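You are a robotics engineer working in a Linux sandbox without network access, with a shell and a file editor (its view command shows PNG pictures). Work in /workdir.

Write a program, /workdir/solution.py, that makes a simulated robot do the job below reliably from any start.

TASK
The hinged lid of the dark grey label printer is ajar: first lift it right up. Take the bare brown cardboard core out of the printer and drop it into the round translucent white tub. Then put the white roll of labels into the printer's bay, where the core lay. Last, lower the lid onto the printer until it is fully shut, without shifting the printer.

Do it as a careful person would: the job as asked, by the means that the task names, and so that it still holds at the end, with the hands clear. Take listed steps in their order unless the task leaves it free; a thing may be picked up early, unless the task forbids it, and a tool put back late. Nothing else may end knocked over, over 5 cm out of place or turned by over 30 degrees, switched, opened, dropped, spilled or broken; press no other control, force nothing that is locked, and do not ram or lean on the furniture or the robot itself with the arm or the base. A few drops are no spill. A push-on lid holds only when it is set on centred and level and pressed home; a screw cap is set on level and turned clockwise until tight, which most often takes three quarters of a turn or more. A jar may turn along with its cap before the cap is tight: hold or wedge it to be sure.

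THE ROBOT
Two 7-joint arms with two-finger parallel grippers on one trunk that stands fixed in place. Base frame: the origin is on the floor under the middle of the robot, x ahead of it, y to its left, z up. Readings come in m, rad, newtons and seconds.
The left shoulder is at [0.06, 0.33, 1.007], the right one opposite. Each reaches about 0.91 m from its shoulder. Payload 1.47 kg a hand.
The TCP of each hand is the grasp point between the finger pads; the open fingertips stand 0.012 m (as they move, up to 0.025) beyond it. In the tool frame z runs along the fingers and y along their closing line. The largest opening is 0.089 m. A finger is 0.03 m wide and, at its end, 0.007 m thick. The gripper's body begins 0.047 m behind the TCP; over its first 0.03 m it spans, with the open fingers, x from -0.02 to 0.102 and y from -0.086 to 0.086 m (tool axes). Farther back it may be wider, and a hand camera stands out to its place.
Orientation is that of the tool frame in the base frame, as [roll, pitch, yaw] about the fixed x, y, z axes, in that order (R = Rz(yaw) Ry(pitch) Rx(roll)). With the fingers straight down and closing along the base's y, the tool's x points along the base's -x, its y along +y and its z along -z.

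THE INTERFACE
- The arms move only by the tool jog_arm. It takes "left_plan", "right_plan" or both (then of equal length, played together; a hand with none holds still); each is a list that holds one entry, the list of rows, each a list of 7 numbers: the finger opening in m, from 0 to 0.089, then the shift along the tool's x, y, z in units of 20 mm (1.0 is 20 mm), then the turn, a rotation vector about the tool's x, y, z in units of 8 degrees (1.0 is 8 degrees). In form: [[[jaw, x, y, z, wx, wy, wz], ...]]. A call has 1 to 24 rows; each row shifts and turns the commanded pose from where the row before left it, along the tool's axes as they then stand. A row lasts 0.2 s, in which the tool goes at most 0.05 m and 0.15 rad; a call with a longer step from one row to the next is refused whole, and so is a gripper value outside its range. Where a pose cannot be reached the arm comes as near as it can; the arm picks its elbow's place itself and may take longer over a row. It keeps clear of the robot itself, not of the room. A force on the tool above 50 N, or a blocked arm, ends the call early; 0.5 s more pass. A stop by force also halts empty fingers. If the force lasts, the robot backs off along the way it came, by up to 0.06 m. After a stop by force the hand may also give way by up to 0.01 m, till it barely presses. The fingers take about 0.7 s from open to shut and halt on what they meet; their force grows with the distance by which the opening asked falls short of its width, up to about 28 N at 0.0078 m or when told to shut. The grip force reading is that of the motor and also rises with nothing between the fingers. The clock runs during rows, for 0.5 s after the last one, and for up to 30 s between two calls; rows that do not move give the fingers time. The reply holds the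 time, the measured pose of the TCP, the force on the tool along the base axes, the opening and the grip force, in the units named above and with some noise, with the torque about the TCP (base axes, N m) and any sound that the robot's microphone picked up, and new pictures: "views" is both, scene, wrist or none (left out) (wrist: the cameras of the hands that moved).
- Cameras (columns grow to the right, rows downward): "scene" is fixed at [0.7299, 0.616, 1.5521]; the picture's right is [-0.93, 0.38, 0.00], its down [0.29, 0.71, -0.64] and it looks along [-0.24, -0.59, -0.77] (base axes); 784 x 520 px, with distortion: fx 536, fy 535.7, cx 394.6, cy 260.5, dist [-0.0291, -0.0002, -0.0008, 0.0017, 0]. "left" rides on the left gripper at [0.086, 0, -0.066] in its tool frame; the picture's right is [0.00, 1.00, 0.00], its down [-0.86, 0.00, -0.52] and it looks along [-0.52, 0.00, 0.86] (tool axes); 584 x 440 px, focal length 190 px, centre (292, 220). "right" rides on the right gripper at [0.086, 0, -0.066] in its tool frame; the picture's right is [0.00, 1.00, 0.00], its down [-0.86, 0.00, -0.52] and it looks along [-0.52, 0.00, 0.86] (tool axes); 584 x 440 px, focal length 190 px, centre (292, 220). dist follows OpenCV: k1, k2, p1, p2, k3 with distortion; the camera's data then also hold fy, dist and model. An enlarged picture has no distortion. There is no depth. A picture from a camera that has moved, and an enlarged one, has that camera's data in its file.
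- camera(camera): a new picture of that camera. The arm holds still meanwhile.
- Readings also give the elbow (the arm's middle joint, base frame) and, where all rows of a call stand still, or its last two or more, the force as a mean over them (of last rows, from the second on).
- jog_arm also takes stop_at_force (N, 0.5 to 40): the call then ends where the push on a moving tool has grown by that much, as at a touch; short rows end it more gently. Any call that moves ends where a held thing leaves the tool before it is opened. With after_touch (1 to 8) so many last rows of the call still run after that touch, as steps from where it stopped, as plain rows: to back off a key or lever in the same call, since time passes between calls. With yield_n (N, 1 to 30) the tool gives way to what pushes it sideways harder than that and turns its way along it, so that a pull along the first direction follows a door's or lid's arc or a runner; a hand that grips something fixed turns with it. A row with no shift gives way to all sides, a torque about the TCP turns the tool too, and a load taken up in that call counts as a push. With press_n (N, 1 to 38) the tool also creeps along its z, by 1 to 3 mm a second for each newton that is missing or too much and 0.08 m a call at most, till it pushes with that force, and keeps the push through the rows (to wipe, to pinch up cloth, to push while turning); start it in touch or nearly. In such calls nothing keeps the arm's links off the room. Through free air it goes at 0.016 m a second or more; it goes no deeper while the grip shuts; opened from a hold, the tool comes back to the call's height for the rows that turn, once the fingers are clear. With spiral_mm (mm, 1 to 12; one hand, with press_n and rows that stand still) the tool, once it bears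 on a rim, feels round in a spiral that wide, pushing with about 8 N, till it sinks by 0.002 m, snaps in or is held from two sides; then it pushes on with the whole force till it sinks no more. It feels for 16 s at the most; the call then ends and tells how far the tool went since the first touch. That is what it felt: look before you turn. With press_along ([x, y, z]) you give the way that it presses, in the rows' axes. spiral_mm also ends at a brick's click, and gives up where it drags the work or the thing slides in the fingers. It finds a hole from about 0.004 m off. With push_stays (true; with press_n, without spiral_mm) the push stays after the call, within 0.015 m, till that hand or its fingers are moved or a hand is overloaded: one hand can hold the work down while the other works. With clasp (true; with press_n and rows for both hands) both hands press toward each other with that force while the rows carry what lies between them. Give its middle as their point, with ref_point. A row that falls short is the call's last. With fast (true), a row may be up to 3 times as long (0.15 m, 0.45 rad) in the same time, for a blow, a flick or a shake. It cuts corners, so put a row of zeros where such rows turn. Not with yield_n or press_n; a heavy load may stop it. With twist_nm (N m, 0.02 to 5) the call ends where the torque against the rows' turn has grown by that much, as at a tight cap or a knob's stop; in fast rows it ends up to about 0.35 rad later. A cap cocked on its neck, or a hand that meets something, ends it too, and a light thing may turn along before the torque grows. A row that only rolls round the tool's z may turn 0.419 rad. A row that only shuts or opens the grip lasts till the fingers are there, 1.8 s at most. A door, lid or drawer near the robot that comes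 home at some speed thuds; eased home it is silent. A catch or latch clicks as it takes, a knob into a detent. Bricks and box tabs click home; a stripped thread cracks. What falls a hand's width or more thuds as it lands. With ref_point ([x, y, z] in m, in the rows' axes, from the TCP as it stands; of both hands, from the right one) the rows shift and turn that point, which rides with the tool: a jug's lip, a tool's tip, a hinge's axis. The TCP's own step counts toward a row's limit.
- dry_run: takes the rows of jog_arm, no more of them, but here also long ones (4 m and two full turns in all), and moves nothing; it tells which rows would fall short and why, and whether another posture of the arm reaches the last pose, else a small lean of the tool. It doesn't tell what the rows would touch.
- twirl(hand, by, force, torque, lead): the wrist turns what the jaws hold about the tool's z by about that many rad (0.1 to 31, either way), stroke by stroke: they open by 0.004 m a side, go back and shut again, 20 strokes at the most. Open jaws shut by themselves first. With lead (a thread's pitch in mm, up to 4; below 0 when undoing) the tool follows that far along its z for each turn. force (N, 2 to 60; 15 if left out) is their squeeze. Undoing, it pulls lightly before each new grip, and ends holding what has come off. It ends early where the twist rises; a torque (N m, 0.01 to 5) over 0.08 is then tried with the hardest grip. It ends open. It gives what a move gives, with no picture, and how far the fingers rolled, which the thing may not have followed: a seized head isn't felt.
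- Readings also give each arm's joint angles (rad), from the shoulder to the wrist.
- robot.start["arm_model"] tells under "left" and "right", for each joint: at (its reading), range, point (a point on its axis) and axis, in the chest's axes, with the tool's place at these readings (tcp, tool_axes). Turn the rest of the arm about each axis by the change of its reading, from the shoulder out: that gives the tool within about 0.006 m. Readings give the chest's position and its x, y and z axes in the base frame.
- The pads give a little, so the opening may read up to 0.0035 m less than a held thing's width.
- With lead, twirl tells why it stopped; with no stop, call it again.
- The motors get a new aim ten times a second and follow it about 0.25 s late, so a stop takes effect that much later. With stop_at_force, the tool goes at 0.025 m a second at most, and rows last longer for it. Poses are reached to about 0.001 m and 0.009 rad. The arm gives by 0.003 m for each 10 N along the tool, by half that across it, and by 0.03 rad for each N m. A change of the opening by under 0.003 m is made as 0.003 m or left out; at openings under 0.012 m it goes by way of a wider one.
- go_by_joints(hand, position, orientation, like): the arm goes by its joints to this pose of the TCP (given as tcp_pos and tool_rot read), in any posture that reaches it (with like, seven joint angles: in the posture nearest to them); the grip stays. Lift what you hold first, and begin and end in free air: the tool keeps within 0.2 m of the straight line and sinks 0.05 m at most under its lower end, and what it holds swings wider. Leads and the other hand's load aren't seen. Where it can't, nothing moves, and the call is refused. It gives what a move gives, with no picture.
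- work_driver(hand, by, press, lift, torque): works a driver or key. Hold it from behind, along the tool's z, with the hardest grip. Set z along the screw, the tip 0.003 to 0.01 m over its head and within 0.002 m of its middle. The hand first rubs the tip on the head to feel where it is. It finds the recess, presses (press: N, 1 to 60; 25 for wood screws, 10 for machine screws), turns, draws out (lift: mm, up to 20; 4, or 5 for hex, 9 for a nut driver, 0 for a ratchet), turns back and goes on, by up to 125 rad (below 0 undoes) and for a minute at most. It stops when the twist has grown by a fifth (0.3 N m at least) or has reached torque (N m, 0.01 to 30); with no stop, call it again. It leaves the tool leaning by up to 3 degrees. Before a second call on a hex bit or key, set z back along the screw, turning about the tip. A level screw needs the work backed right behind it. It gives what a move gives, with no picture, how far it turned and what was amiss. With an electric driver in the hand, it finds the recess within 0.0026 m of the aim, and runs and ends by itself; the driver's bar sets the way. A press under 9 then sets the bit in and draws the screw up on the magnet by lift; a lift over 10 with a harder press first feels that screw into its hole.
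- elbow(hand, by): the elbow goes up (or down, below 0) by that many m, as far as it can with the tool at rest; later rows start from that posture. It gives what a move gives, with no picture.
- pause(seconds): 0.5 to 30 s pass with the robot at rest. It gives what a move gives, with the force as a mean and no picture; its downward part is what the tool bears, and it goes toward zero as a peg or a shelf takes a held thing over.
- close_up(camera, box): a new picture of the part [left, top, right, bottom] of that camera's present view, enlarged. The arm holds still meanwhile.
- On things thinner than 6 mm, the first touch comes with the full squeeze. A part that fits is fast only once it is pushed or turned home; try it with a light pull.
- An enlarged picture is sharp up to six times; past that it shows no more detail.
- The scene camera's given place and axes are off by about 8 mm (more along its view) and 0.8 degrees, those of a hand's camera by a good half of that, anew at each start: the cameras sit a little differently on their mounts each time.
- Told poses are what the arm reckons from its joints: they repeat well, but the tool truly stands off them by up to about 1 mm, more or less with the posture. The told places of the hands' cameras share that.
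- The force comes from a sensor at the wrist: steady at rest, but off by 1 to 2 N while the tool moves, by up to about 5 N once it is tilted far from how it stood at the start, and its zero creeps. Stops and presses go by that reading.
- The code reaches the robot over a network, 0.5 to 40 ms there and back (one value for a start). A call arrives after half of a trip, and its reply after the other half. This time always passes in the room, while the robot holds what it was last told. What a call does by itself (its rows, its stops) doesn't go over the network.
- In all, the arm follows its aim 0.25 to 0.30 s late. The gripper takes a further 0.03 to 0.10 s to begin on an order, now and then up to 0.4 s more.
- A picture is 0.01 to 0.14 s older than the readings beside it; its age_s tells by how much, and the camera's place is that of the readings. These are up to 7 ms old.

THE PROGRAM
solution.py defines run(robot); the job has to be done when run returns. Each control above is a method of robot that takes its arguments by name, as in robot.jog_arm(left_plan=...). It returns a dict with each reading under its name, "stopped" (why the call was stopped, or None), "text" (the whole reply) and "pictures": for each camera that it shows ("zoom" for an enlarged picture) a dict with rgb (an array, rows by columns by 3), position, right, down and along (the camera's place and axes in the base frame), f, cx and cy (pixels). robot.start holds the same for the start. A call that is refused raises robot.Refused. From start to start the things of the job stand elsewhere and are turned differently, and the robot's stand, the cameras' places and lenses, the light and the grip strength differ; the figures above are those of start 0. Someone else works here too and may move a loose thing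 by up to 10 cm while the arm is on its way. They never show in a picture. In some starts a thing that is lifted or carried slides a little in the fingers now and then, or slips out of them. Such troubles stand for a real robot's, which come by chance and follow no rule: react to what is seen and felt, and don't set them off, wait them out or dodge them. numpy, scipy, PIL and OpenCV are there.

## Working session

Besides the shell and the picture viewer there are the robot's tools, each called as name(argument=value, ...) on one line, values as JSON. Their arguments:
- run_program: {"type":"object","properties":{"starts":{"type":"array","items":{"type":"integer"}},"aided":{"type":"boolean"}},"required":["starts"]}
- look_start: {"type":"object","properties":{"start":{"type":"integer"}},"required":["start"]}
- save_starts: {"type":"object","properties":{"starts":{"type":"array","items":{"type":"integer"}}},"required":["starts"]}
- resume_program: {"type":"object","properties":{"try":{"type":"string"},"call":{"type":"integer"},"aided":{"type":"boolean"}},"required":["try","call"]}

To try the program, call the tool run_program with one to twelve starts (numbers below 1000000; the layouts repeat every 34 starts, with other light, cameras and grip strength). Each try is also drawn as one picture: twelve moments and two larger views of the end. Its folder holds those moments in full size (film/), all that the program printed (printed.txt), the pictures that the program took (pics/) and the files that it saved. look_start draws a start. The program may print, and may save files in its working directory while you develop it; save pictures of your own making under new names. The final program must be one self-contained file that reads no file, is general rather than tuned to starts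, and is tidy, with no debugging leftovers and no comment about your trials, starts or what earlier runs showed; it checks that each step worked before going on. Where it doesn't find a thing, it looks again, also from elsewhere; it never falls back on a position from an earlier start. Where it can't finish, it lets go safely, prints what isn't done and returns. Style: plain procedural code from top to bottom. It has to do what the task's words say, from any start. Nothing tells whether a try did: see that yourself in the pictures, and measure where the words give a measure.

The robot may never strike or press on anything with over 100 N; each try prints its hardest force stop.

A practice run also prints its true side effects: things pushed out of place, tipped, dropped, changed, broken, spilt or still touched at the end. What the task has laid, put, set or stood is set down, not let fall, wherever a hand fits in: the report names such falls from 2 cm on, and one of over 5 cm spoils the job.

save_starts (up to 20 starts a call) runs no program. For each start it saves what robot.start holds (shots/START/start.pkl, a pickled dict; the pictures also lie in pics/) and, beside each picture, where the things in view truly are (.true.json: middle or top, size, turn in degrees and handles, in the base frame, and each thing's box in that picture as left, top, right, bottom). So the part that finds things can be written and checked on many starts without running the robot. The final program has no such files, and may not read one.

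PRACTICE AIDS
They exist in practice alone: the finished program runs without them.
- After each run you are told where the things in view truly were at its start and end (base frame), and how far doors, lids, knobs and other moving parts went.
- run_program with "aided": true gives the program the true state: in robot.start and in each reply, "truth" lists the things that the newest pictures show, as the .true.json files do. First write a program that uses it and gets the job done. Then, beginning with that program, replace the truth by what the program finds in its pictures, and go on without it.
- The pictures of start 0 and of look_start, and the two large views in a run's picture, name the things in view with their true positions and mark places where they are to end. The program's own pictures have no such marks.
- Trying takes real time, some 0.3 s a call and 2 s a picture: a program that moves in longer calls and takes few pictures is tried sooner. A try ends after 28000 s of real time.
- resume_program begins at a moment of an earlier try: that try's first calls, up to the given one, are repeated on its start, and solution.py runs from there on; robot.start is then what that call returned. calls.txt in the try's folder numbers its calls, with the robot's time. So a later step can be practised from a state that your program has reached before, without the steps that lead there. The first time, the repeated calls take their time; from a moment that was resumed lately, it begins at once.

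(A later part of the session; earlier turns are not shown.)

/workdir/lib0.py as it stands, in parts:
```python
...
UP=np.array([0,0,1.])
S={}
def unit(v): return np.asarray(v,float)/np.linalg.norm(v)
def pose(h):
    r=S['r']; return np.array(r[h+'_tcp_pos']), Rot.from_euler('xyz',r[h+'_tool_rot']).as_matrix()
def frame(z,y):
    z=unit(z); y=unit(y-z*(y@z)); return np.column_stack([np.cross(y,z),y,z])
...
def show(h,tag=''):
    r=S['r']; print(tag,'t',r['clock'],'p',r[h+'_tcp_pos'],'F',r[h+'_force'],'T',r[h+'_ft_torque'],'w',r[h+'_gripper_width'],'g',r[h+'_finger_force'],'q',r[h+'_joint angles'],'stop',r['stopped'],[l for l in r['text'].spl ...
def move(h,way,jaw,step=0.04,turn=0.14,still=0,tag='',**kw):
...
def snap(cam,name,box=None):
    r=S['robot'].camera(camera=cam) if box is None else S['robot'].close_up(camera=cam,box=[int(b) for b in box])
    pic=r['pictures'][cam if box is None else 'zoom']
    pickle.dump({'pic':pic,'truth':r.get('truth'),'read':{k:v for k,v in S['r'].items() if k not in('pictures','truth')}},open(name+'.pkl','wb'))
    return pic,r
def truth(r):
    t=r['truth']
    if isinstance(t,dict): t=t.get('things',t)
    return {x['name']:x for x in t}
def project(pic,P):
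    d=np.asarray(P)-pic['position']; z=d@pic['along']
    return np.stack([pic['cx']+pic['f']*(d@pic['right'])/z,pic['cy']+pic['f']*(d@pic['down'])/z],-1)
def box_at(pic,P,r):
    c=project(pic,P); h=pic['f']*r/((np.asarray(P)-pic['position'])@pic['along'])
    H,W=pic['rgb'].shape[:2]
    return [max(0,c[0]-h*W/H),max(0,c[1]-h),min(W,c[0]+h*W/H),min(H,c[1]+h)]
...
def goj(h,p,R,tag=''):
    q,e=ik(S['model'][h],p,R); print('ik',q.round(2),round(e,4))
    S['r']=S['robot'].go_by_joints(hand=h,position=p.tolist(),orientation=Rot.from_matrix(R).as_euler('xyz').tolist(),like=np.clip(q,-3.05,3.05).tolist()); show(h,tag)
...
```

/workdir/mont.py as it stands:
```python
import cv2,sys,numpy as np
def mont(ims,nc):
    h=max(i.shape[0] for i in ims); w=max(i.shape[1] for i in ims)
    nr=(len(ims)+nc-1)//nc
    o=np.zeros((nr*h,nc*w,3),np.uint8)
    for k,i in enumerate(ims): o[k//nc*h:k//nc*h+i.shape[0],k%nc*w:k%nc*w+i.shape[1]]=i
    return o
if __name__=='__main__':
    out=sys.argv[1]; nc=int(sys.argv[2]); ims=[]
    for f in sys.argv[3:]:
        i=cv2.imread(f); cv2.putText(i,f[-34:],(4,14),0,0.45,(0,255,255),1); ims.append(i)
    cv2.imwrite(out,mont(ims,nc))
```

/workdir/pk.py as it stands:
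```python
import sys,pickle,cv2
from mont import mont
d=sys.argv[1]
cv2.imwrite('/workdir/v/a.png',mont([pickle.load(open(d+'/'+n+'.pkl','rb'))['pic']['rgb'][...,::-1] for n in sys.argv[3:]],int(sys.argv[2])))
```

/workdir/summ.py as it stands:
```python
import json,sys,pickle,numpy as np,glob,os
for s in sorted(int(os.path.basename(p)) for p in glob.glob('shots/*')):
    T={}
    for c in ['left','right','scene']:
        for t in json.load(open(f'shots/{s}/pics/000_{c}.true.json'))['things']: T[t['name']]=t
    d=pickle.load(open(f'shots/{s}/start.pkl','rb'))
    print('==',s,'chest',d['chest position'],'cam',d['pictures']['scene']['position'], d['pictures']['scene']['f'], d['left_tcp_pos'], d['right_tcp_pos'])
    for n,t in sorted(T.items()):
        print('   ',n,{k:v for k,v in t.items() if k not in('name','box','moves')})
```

View /workdir/v/a.png

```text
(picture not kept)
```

```bash
cd /workdir; grep -A2 ^press runs/005_start0/printed.txt | grep -v err| cut -c1-100
cat > meas.py <<'E'
from lib0 import *
from scipy import ndimage as ndi
np.set_printoptions(precision=4,suppress=True,linewidth=150)
D=[pickle.load(open(f'runs/004_start0/c{i}.pkl','rb')) for i in range(7)]
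def blob(m):
    n,l,s,c=cv2.connectedComponentsWithStats(m.astype('uint8')); k=1+np.argmax(s[1:,4]); return l==k,c[k]
obs={}
off=[(0,0),(584,0),(1168,0),(0,440),(584,440),(1168,440)]
for i,d in enumerate(D):
    im=cv2.GaussianBlur(d['pic']['rgb'].astype('f4'),(0,0),0.7); r,g,b=im.transpose(2,0,1)
    m,c=blob((g-np.maximum(r,b))/(g+10)>0.12); obs.setdefault('key',{})[i]=c
man={'labL':[(192.5,22.5),(679,221),(1341,3.5),(195.5,457.5),(676,562),(1361,810)],'labR':[(363,23.5),(722.5,79.5),(1547.5,5),(360,458),(794,450),(1277.5,714)],
'backL':[(168,391),(988,388),(1354,354),(163,849),(892,815),(1725,630)],'backR':[(387,393),(1128,193),(1547,355),(393,850),(1068,740),None],
'frontL':[(142,222),(805,335),(1313,234),(142,648),(763,732),(1511,778)],'frontR':[(410,223),(913,108),(1578,235),(411,649),(961,606),(1364,564)],
'ribL':[(192,294),(922,315),(1364,262),(186,757),(866,728),(1604,652)],'ribR':[(369,295),(1010,162),(1532,263),(372,757),(992,661),None],
'floorL':[(193,323),(959,325),(1366,282),(188,793),(889,744),(1663,621)]}
for n,l in man.items():
    for i,p in enumerate(l):
        if p: obs.setdefault(n,{})[i]=np.array(p)-off[i]
names=list(obs)
def cam(pic,m):
    A=np.column_stack([pic['right'],pic['down'],pic['along']]); B=A@Rot.from_rotvec(m[3:6]).as_matrix()
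    return dict(pic,position=pic['position']+A@m[:3],right=B[:,0],down=B[:,1],along=B[:,2])
def res(x):
    o=[]
    for k,n in enumerate(names):
        for i,p in obs[n].items(): o+=list((project(cam(D[i]['pic'],x[:6]),x[6+3*k:9+3*k])-p-.5)*(1 if k<3 else .25))
    return np.r_[o,x[:3]/0.005,x[3:6]/0.008]
o=least_squares(res,np.r_[np.zeros(6),np.tile([.65,.08,.8],len(names))]); x=o.x
print(x[:3]*1000,np.degrees(x[3:6]),o.fun[:38].round(1))
u=unit([1,1,0]); v=np.cross(UP,u); bay=np.array([0.6817,0.0539,0])
for k,n in enumerate(names): P=x[6+3*k:9+3*k]; print(n,P,np.array([(P-bay)@u,(P-bay)@v,P[2]])*1000)
E
python3 meas.py
```

```text
press 12 t 107.9 p [0.6671, 0.0684, 0.8624] F [-0.2, -0.2, 2.5] T [0.04, 0.04, 0.0] w 0.0 g 22.3 q [
       {'printer l': (2.5, [0.683, 0.052, 0.83]), 'bare labe': (-135.0, [0.533, -0.008, 0.761]), 'th
press 16 t 111.2 p [0.6671, 0.0686, 0.8623] F [-0.5, -0.2, 3.3] T [0.06, 0.05, 0.01] w 0.0 g 21.7 q 
       {'printer l': (2.4, [0.683, 0.052, 0.83]), 'bare labe': (-135.0, [0.533, -0.008, 0.761]), 'th
press 20 t 114.9 p [0.6666, 0.0693, 0.8592] F [-0.9, 0.4, 1.6] T [0.04, 0.03, 0.01] w 0.0 g 22.3 q [
       {'printer l': (0.3, [0.683, 0.053, 0.828]), 'bare labe': (-135.0, [0.533, -0.008, 0.761]), 't
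[3.4429 0.4059 1.6706] [-0.2757  0.272  -0.2086] [ 0.7 -0.3 -0.1  1.1  0.1 -0.6  1.5  0.5  0.2 -0.1  1.2  1.5 -0.2 -0.2 -0.5 -0.2 -0.3 -0.7 -1.3  0.1  1.1 -0.1  0.6  0.7 -0.5 -0.7  0.   0.  -1.1
 -0.4 -0.3  0.3  0.8  0.8 -1.5 -0.   0.6 -1.5]
key [0.6056 0.0844 0.8276] [-32.2456  75.3653 827.5539]
labL [0.5725 0.1125 0.7907] [-35.7949 118.6694 790.7439]
labR [0.6204 0.1602 0.7906] [ 31.8116 118.5616 790.5873]
backL [ 0.6769 -0.022   0.823 ] [-57.0782 -50.3146 823.0241]
backR [0.753  0.0579 0.8266] [ 53.2441 -47.6468 826.6492]
frontL [0.6077 0.0465 0.8229] [-57.5328  47.0923 822.8793]
frontR [0.6848 0.1257 0.8247] [ 52.9564  48.5335 824.691 ]
ribL [0.6618 0.0007 0.7764] [-51.6922 -23.5152 776.4185]
ribR [0.7206 0.0759 0.7926] [ 43.0445 -11.9524 792.6328]
floorL [ 0.6792 -0.023   0.7679] [-56.198  -52.5983 767.9389]
```

```bash
cd /workdir; ls runs/004_start0/pics/*left.png | wc -l; ls runs/004_start0/pics/*left.png | xargs -n1 basename | tr '\n' ' '; python3 mont.py v/a.png 3 $(ls runs/004_start0/pics/*left.png | sed -n '9p;10p;12p;13p;18p;20p')
```

```text
25
000_left.png 009_left.png 011_left.png 014_left.png 016_left.png 019_left.png 021_left.png 024_left.png 026_left.png 028_left.png 030_left.png 031_left.png 032_left.png 033_left.png 034_left.png 035_left.png 036_left.png 038_left.png 039_left.png 040_left.png 041_left.png 043_left.png 044_left.png 045_left.png 061_left.png 
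```

View /workdir/v/a.png

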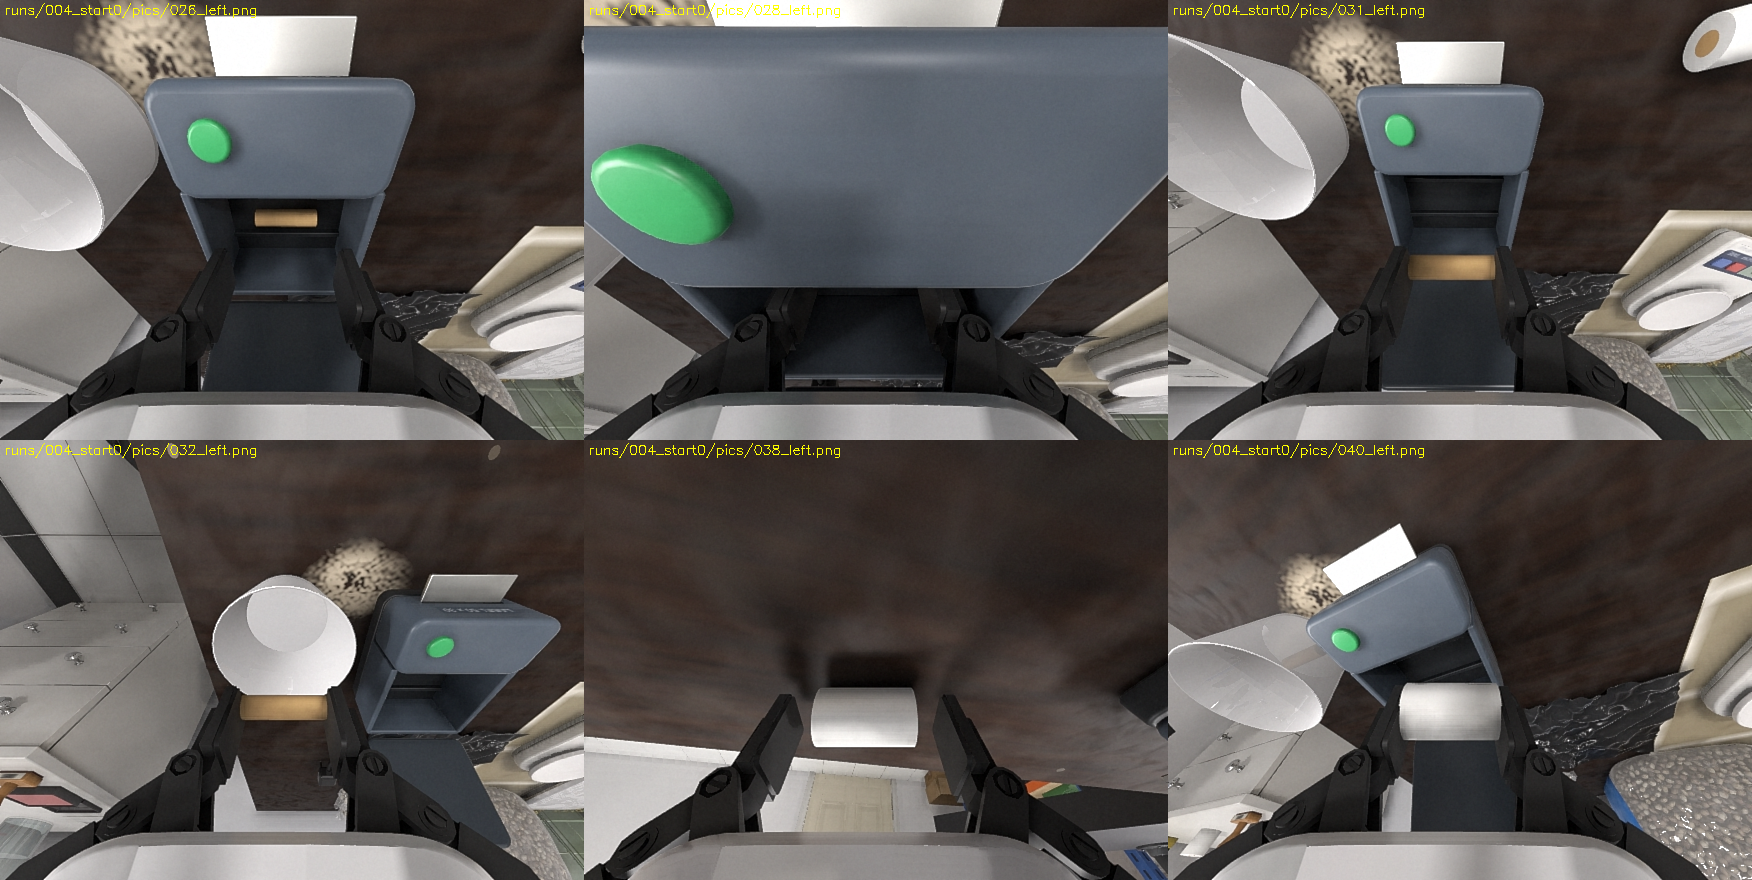

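```bash
cd /workdir; cat > t1.py <<'E'
from lib0 import *
from mont import mont
ims=[]
for s,h in [(0,'right'),(1,'left'),(5,'left'),(7,'right'),(10,'left'),(12,'right')]:
    d=pickle.load(open(f'shots/{s}/start.pkl','rb')); S['r']=d; p,R=pose(h); pic=d['pictures'][h]
    im=(255*(pic['rgb'][235:350,160:424,::-1]/255.)**.65).astype('uint8'); k=3
    im=cv2.resize(im,None,fx=k,fy=k,interpolation=cv2.INTER_CUBIC)
    w=0.0888
    for sg in(1,-1):
        P=np.array([[-.015,sg*w/2,-.02],[-.015,sg*w/2,.012],[.015,sg*w/2,.012],[.015,sg*(w/2+.007),.012],[.015,sg*(w/2+.007),-.02]])
        q=(project(pic,P@R.T+p)-[160,235])*k
        cv2.polylines(im,[q.round().astype('i4')],False,(0,255,0),1)
    print(R.T@(pic['position']-p),R.T@pic['along'],pic['f'])
    ims.append(im)
cv2.imwrite('v/a.png',mont(ims,2))
E
python3 t1.py
```

```text
[ 8.79000334e-02 -2.51976280e-05 -6.58000265e-02] [-0.51729975 -0.00121797  0.85589943] 189.5
[ 0.08746791 -0.00039988 -0.06647484] [-5.15988105e-01  1.83110744e-04  8.56533730e-01] 189.5
[ 0.08810028  0.00062488 -0.06620038] [-0.51759975  0.00121792  0.85559943] 189.5
[ 0.0861694  -0.00105345 -0.06567088] [-5.15286165e-01 -1.41444797e-04  8.57033598e-01] 189.5
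[ 0.08660276 -0.00162278 -0.06630097] [-5.17000459e-01 -6.30713867e-04  8.55999777e-01] 189.5
[ 0.08690032  0.00080366 -0.06589954] [-0.51700045 -0.00149665  0.85589926] 189.5
```

View /workdir/v/a.png

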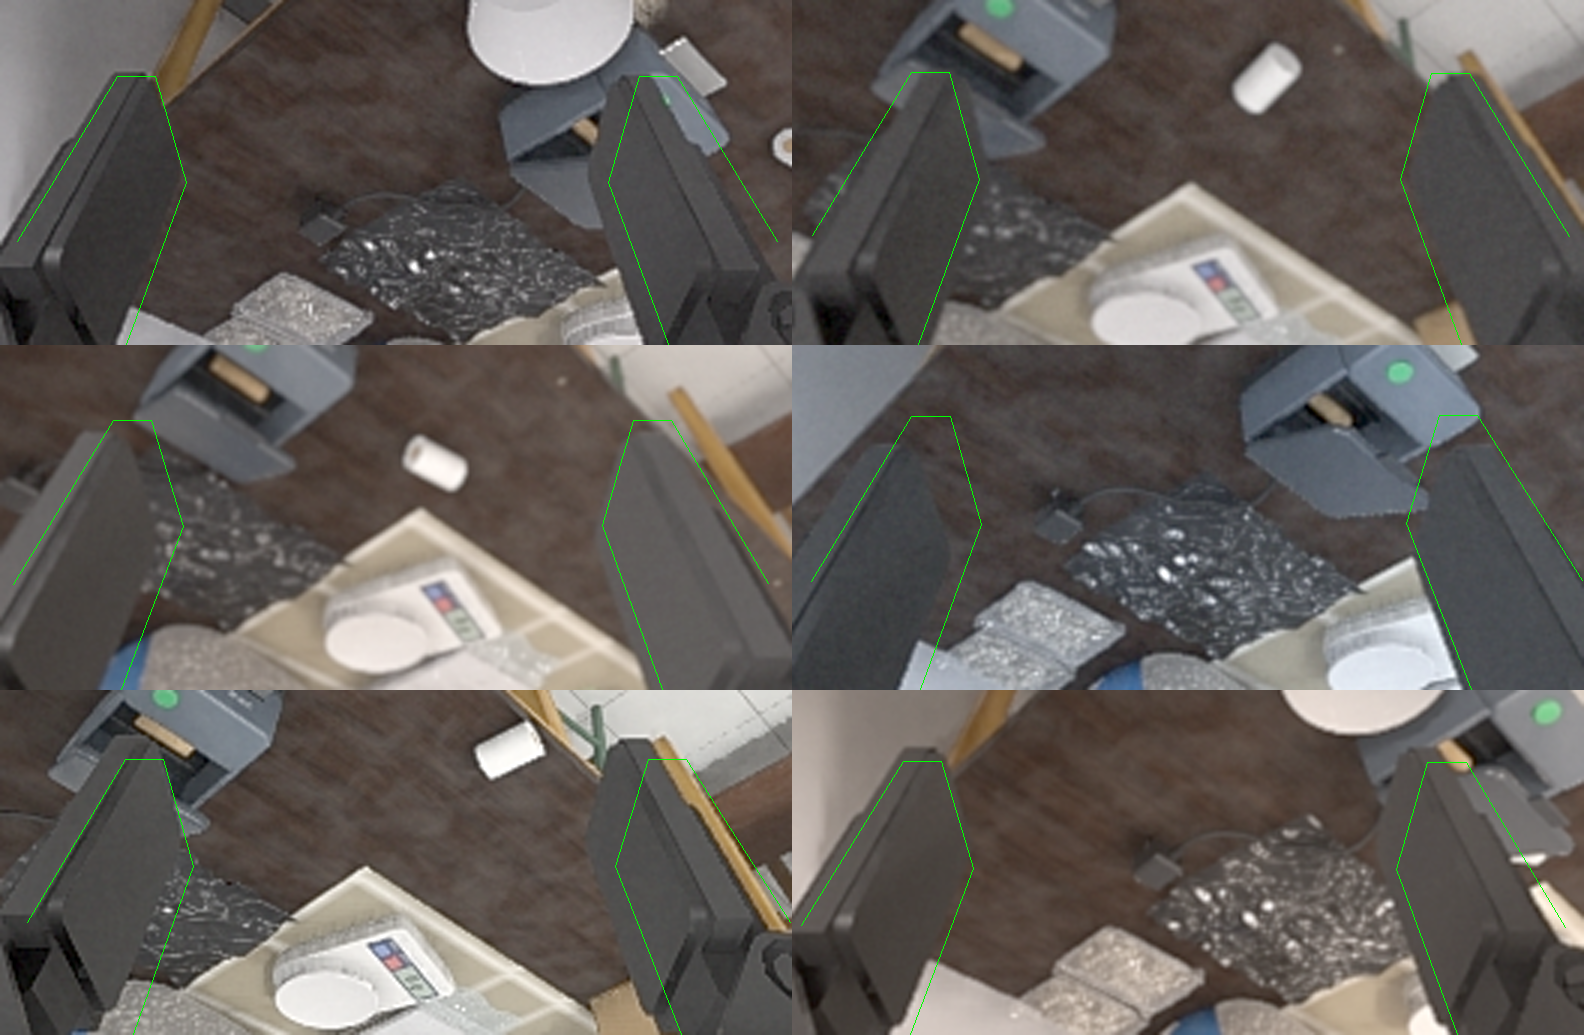

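```bash
cd /workdir; python3 - <<'E'
from lib0 import *
for i in range(7):
    d=pickle.load(open(f'runs/004_start0/c{i}.pkl','rb')); S['r']=d['read']; p,R=pose('left'); pic=d['pic']
    print((R.T@(pic['position']-p)*1000).round(1),(R.T@pic['along']).round(4),(R.T@pic['right']).round(4))
E
cat lib0.py > solution.py; cat >> solution.py <<'E'
def run(robot):
    S['robot']=robot; S['r']=robot.start; S['model']=robot.start['arm_model']
    T=truth(robot.start); pickle.dump(robot.start,open('start.pkl','wb'))
    sc=robot.start['pictures']['scene']
    piv=np.array(T['printer lid']['pivot']); u=unit(T['printer lid']['axis']); v=np.cross(UP,u)
    def lean(a): a=np.radians(a); return frame(-UP*np.cos(a)-v*np.sin(a),u)
    for h,sg in (('left',-1),('right',1)):
        for i in range(4):
            S['r']=robot.jog_arm(**{h+'_plan':[[[0.089,0,0,0,0,0,sg*2.25]]*4+[[0.089,0,0,0,0,0,0]]]}); show(h,'roll')
            snap(h,'f%s%d'%(h[0],i),[132,170,452,411])
    h='left'
    cam=np.array([0.086,0,-0.066])
    R=lean(10)
    goj(h,piv+v*0.25+UP*0.25-R@cam,R)
    for i,(a,cu,cv,cz) in enumerate([(10,0.10,0.2,0.19),(10,0,0.19,0.17)]):
        R=lean(a)
        move(h,[(piv+u*cu+v*cv+UP*cz-R@cam,R)],0.089,still=1,views='wrist',tag='view')
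        snap('left','c%d'%i,box_at(S['r']['pictures']['left'],piv+v*0.085,0.11))
    r=robot.dry_run(left_plan=[[[0.089,-3,0,0,0,0,0],[0.089,-15,0,0,0,0,0],[0.089,15,0,0,0,0,0],[0.089,0,0,0,0,0,-15]]]); print(r)
    r=robot.dry_run(left_plan=[[[0.089,-1,0,0,0,0,0]]]); print(r)
E
```

```text
[ 85.5  -1.2 -66.6] [-5.176e-01 -8.000e-04  8.557e-01] [-7.e-04  1.e+00  6.e-04]
[ 85.1   0.4 -66.5] [-5.173e-01 -6.000e-04  8.558e-01] [-7.e-04  1.e+00  3.e-04]
[ 85.5  -1.2 -65.9] [-0.5173 -0.0013  0.8557] [-1.0000e-03  1.0001e+00  1.0000e-03]
[ 85.8  -1.6 -66.4] [-0.517  0.     0.856] [2.0000e-04 1.0001e+00 2.0000e-04]
[ 84.6  -0.6 -65.6] [-5.177e-01 -8.000e-04  8.557e-01] [-6.e-04  1.e+00  6.e-04]
[ 85.9   1.7 -66.2] [-0.5176  0.0009  0.8556] [ 2.e-04  1.e+00 -9.e-04]
[ 85.5  -1.1 -66.6] [-5.176e-01 -8.000e-04  8.556e-01] [-1.4e-03  1.0e+00  1.0e-04]
```

run_program(starts=[1], aided=true)

```text
start 1: the program ran to its end; ended at 18 s after 23 calls; force stops 0; side effects: none; picture: runs/006_start1/film.png
truly, at the start (base frame, m): printer lid middle [0.652, 0.013, 0.848], turned to 24.6 degrees (shut 0.0, open 105.0); bare label core middle [0.646, 0.019, 0.777], turned -135.0 degrees; weighing tub middle [0.498, -0.082, 0.788], turned 30.0 degrees; thin used label roll middle [0.694, 0.254, 0.766], turned -33.0 degrees; printer's roll bay top [0.646, 0.019, 0.77], turned -135.0 degrees; print key middle [0.571, 0.052, 0.826], slid to -0.0 (shut 0.0, open 0.002); label printer middle [0.622, 0.043, 0.787], turned -135.0 degrees
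truly, at the end (base frame, m): printer lid middle [0.652, 0.013, 0.848], turned to 24.6 degrees (shut 0.0, open 105.0); bare label core middle [0.646, 0.019, 0.777], turned -135.0 degrees; weighing tub middle [0.498, -0.082, 0.788], turned 30.0 degrees; thin used label roll middle [0.694, 0.254, 0.766], turned -33.0 degrees; printer's roll bay top [0.646, 0.019, 0.77], turned -135.0 degrees; print key middle [0.571, 0.052, 0.826], slid to -0.0 (shut 0.0, open 0.002); label printer middle [0.622, 0.043, 0.787], turned -135.0 degrees; label printer cord middle [0.761, -0.085, 0.764]; label printer plug middle [0.791, -0.225, 0.771], turned -135.0 degrees; black wrapping sheet middle [0.923, -0.069, 0.755], its own corners [[0.946, 0.111, 0.761], [0.747, -0.081, 0.757], [0.909, -0.242, 0.753], [1.098, -0.054, 0.76]], 86% lying open; tare key middle [0.975, 0.206, 0.777], slid to -0.0 (shut 0.0, open 0.002)
truly, parts that move: printer lid turns from 0 (shut) to 105 (open) degrees: 24.6 at the start, 24.6 to 24.6 on the way, 24.6 at the end; print key slides from 0 (shut) to 2 (open) mm: -0 at the start, -0 to -0 on the way, -0 at the end; tare key slides from 0 (shut) to 2 (open) mm: -0 at the start, -0 to -0 on the way, -0 at the end; on/off key slides from 0 (shut) to 2 (open) mm: -0 at the start, -0 to -0 on the way, -0 at the end
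re': [0.923, -0.069, 0.755], 'corners': [[0.909, -0.242, 0.753], [1.098, -0.054, 0.76], [0.946, 0.111, 0.761], [0.747, -0.081, 0.757]], 'top_z': 0.767, 'own_corners': [[0.946, 0.111, 0.761], [0.747, -0.081, 0.757], [0.909, -0.242, 0.753], [1.098, -0.054, 0.76]], 'lies_open': 0.86}, {'name': 'tare key', 'centre': [0.975, 0.206, 0.777], 'handles': [[0.975, 0.206, 0.779]], 'moves': 'slides', 'axis': [0.0, 0.0, -1.0], 'now': -0.0, 'shut_open': [0.0, 0.002]}], 'pictures': {}}
{'stopped': None, 'text': 'every row is in reach', 'every row is in reach': '', 'truth': [{'name': 'printer lid', 'centre': [0.652, 0.013, 0.848], 'handles': [[0.619, 0.046, 0.872]], 'moves': 'turns', 'axis': [0.71, 0.71, 0.0], 'pivot': [0.682, -0.018, 0.824], 'now': 24.6, 'shut_open': [0.0, 105.0]}, {'name': 'bare label core', 'centre': [0.646, 0.019, 0.777], 'size': [0.052, 0.015, 0.015], 'yaw': -135.0, 'tilt': 0, 'foot_top_z': [0.77, 0.785]}, {'name': 'weighing tub', 'centre': [0.498, -0.082, 0.788], 'size': [0.114, 0.111, 0.075], 'yaw': 30.0, 'tilt': 0, 'foot_top_z': [0.75, 0.825]}, {'name': 'thin used label roll', 'centre': [0.694, 0.254, 0.766], 'size': [0.052, 0.032, 0.032], 'yaw': -33.0, 'tilt': 0, 'foot_top_z': [0.75, 0.782]}, {'name': "printer's roll bay", 'top': [0.646, 0.019, 0.77], 'size': [0.096, 0.086], 'yaw': -135.0}, {'name': 'print key', 'centre': [0.571, 0.052, 0.826], 'handles': [[0.571, 0.052, 0.829]], 'moves': 'slides', 'axis': [0.0, 0.0, -1.0], 'now': -0.0, 'shut_open': [0.0, 0.002]}, {'name': 'label printer', 'centre': [0.622, 0.043, 0.787], 'size': [0.112, 0.172, 0.075], 'yaw': -135.0, 'tilt': 0, 'foot_top_z': [0.75, 0.825]}, {'name': 'label printer cord', 'centre': [0.761, -0.085, 0.764], 'corners': [[0.769, -0.203, 0.781], [0.76, -0.015, 0.762], [0.685, -0.02, 0.762], [0.769, -0.203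, 0.781]], 'top_z': 0.781}, {'name': 'label printer plug', 'centre': [0.791, -0.225, 0.771], 'size': [0.036, 0.04, 0.043], 'yaw': -135.0, 'tilt': 4, 'foot_top_z': [0.749, 0.794]}, {'name': 'black wrapping sheet', 'centre': [0.923, -0.069, 0.755], 'corners': [[0.909, -0.242, 0.753], [1.098, -0.054, 0.76], [0.946, 0.111, 0.761], [0.747, -0.081, 0.757]], 'top_z': 0.767, 'own_corners': [[0.946, 0.111, 0.761], [0.747, -0.081, 0.757], [0.909, -0.242, 0.753], [1.098, -0.054, 0.76]], 'lies_open': 0.86}, {'name': 'tare key', 'centre': [0.975, 0.206, 0.777], 'handles': [[0.975, 0.206, 0.779]], 'moves': 'slides', 'axis': [0.0, 0.0, -1.0], 'now': -0.0, 'shut_open': [0.0, 0.002]}], 'pictures': {}}
```

```bash
cd /workdir; cut -c1-330 runs/006_start1/printed.txt | sed -e 's/ T \[[^]]*\]//' | cut -c1-330 | tail -9; grep -o "'text': '[^']*'\|'text': \"[^\"]*\"" runs/006_start1/printed.txt; python3 - <<'E'
from lib0 import *
from mont import mont
np.set_printoptions(precision=4,suppress=True,linewidth=150)
for fs,h in [([f'runs/004_start0/c{i}.pkl' for i in range(7)],'left'),([f'runs/006_start1/{n}.pkl' for n in 'fl0 fl1 fl2 fl3 c0 c1'.split()],'left'),([f'runs/006_start1/fr{i}.pkl' for i in range(4)],'right')]:
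    A=[];b=[]
    for f in fs:
        d=pickle.load(open(f,'rb')); S['r']=d['read']; p,R=pose(h); pic=d['pic']
        A.append(np.c_[R,np.eye(3)]); b.append(pic['position']-p-R@[.0866,0,-.066])
    A=np.vstack(A); b=np.hstack(b)*1000; x=np.linalg.lstsq(A,b,rcond=1e-2)[0]; print(x,(A@x-b).std())
ims=[]
for c in 'lr':
    I=[pickle.load(open(f'runs/006_start1/f{c}{i}.pkl','rb'))['pic']['rgb'][...,::-1] for i in range(4)]
    ims+=[I[0],I[2],np.max(I,0)]
cv2.imwrite('v/a.png',mont(ims,3))
E
```

```text
roll t 12.8 p [0.3723, -0.1204, 1.1454] F [0.0, 0.0, 1.0] w 0.0888 g 0.0 q [0.258, -0.326, 0.26, 1.845, 0.084, 1.609, 2.393] stop None []
ik [ 0.41  0.17 -0.    1.71  0.07  1.1   2.74] 0.0
 t 14.8 p [0.5739, 0.0918, 1.0235] F [-0.3, -0.3, -0.1] w 0.0888 g 0.0 q [0.417, 0.169, -0.009, 1.717, 0.077, 1.091, 2.737] stop None []
view t 16.5 p [0.6789, 0.1256, 0.9645] F [-0.5, 0.0, 0.2] w 0.0888 g 0.0 q [0.328, 0.515, -0.045, 1.391, 0.112, 1.084, 2.602] stop None []
    err [-0.4 -0.5  0.6] [ 0.3  -0.2  -0.12]
view t 17.9 p [0.6156, 0.0483, 0.9441] F [-0.1, 0.1, 0.3] w 0.0888 g 0.1 q [0.468, 0.414, -0.019, 1.607, 0.084, 0.96, 2.765] stop None []
    err [-0.  -0.1  0.2] [-0.21 -0.09 -0.01]
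{'stopped': None, 'text': 'left hand would fall short: row 2, 3, 4 (row 2: the arm is stretched; short by 0.239 m and 0.0 rad; another posture of the arm reaches the last pose)', 'left hand would fall short': 'row 2, 3, 4 (row 2: the arm is stretched; short by 0.239 m and 0.0 rad; another posture of the arm reaches the last pose
{'stopped': None, 'text': 'every row is in reach', 'every row is in reach': '', 'truth': [{'name': 'printer lid', 'centre': [0.652, 0.013, 0.848], 'handles': [[0.619, 0.046, 0.872]], 'moves': 'turns', 'axis': [0.71, 0.71, 0.0], 'pivot': [0.682, -0.018, 0.824], 'now': 24.6, 'shut_open': [0.0, 105.0]}, {'name': 'bare label core', 
'text': 'left hand would fall short: row 2, 3, 4 (row 2: the arm is stretched; short by 0.239 m and 0.0 rad; another posture of the arm reaches the last pose)'
'text': 'every row is in reach'
[-0.1291  0.1162  0.3815 -0.404  -1.6023  0.7779] 0.16023613985021
[-0.0515 -0.0858 -0.0595 -1.1407 -0.1686  0.3657] 0.10467568593690979
[-0.1461 -0.0204  0.092  -0.3576  0.856  -0.0916] 0.12527459397763913
```

View /workdir/v/a.png

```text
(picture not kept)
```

```bash
cd /workdir; python3 - <<'E'
s=open('solution.py').read()
s=s[:s.index("    r=robot.dry_run(left_plan=[[[0.089,-3")]
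s+='''    roll=np.array(T['thin used label roll']['centre']); R=lean(15)
    move(h,[(roll+UP*0.19+v*0.07,R)],0.089,still=1)
    snap('left','r0')
    tub=np.array(T['weighing tub']['centre'])
    if tub[1]>-0.16:
        move(h,[(piv+v*0.12+UP*0.14,R),(tub+UP*0.17+v*0.02,R)],0.089,still=1)
        snap('left','t0')
def print(*a): pass
'''
open('solution.py','w').write(s)
E
```

```text
(no output)
```

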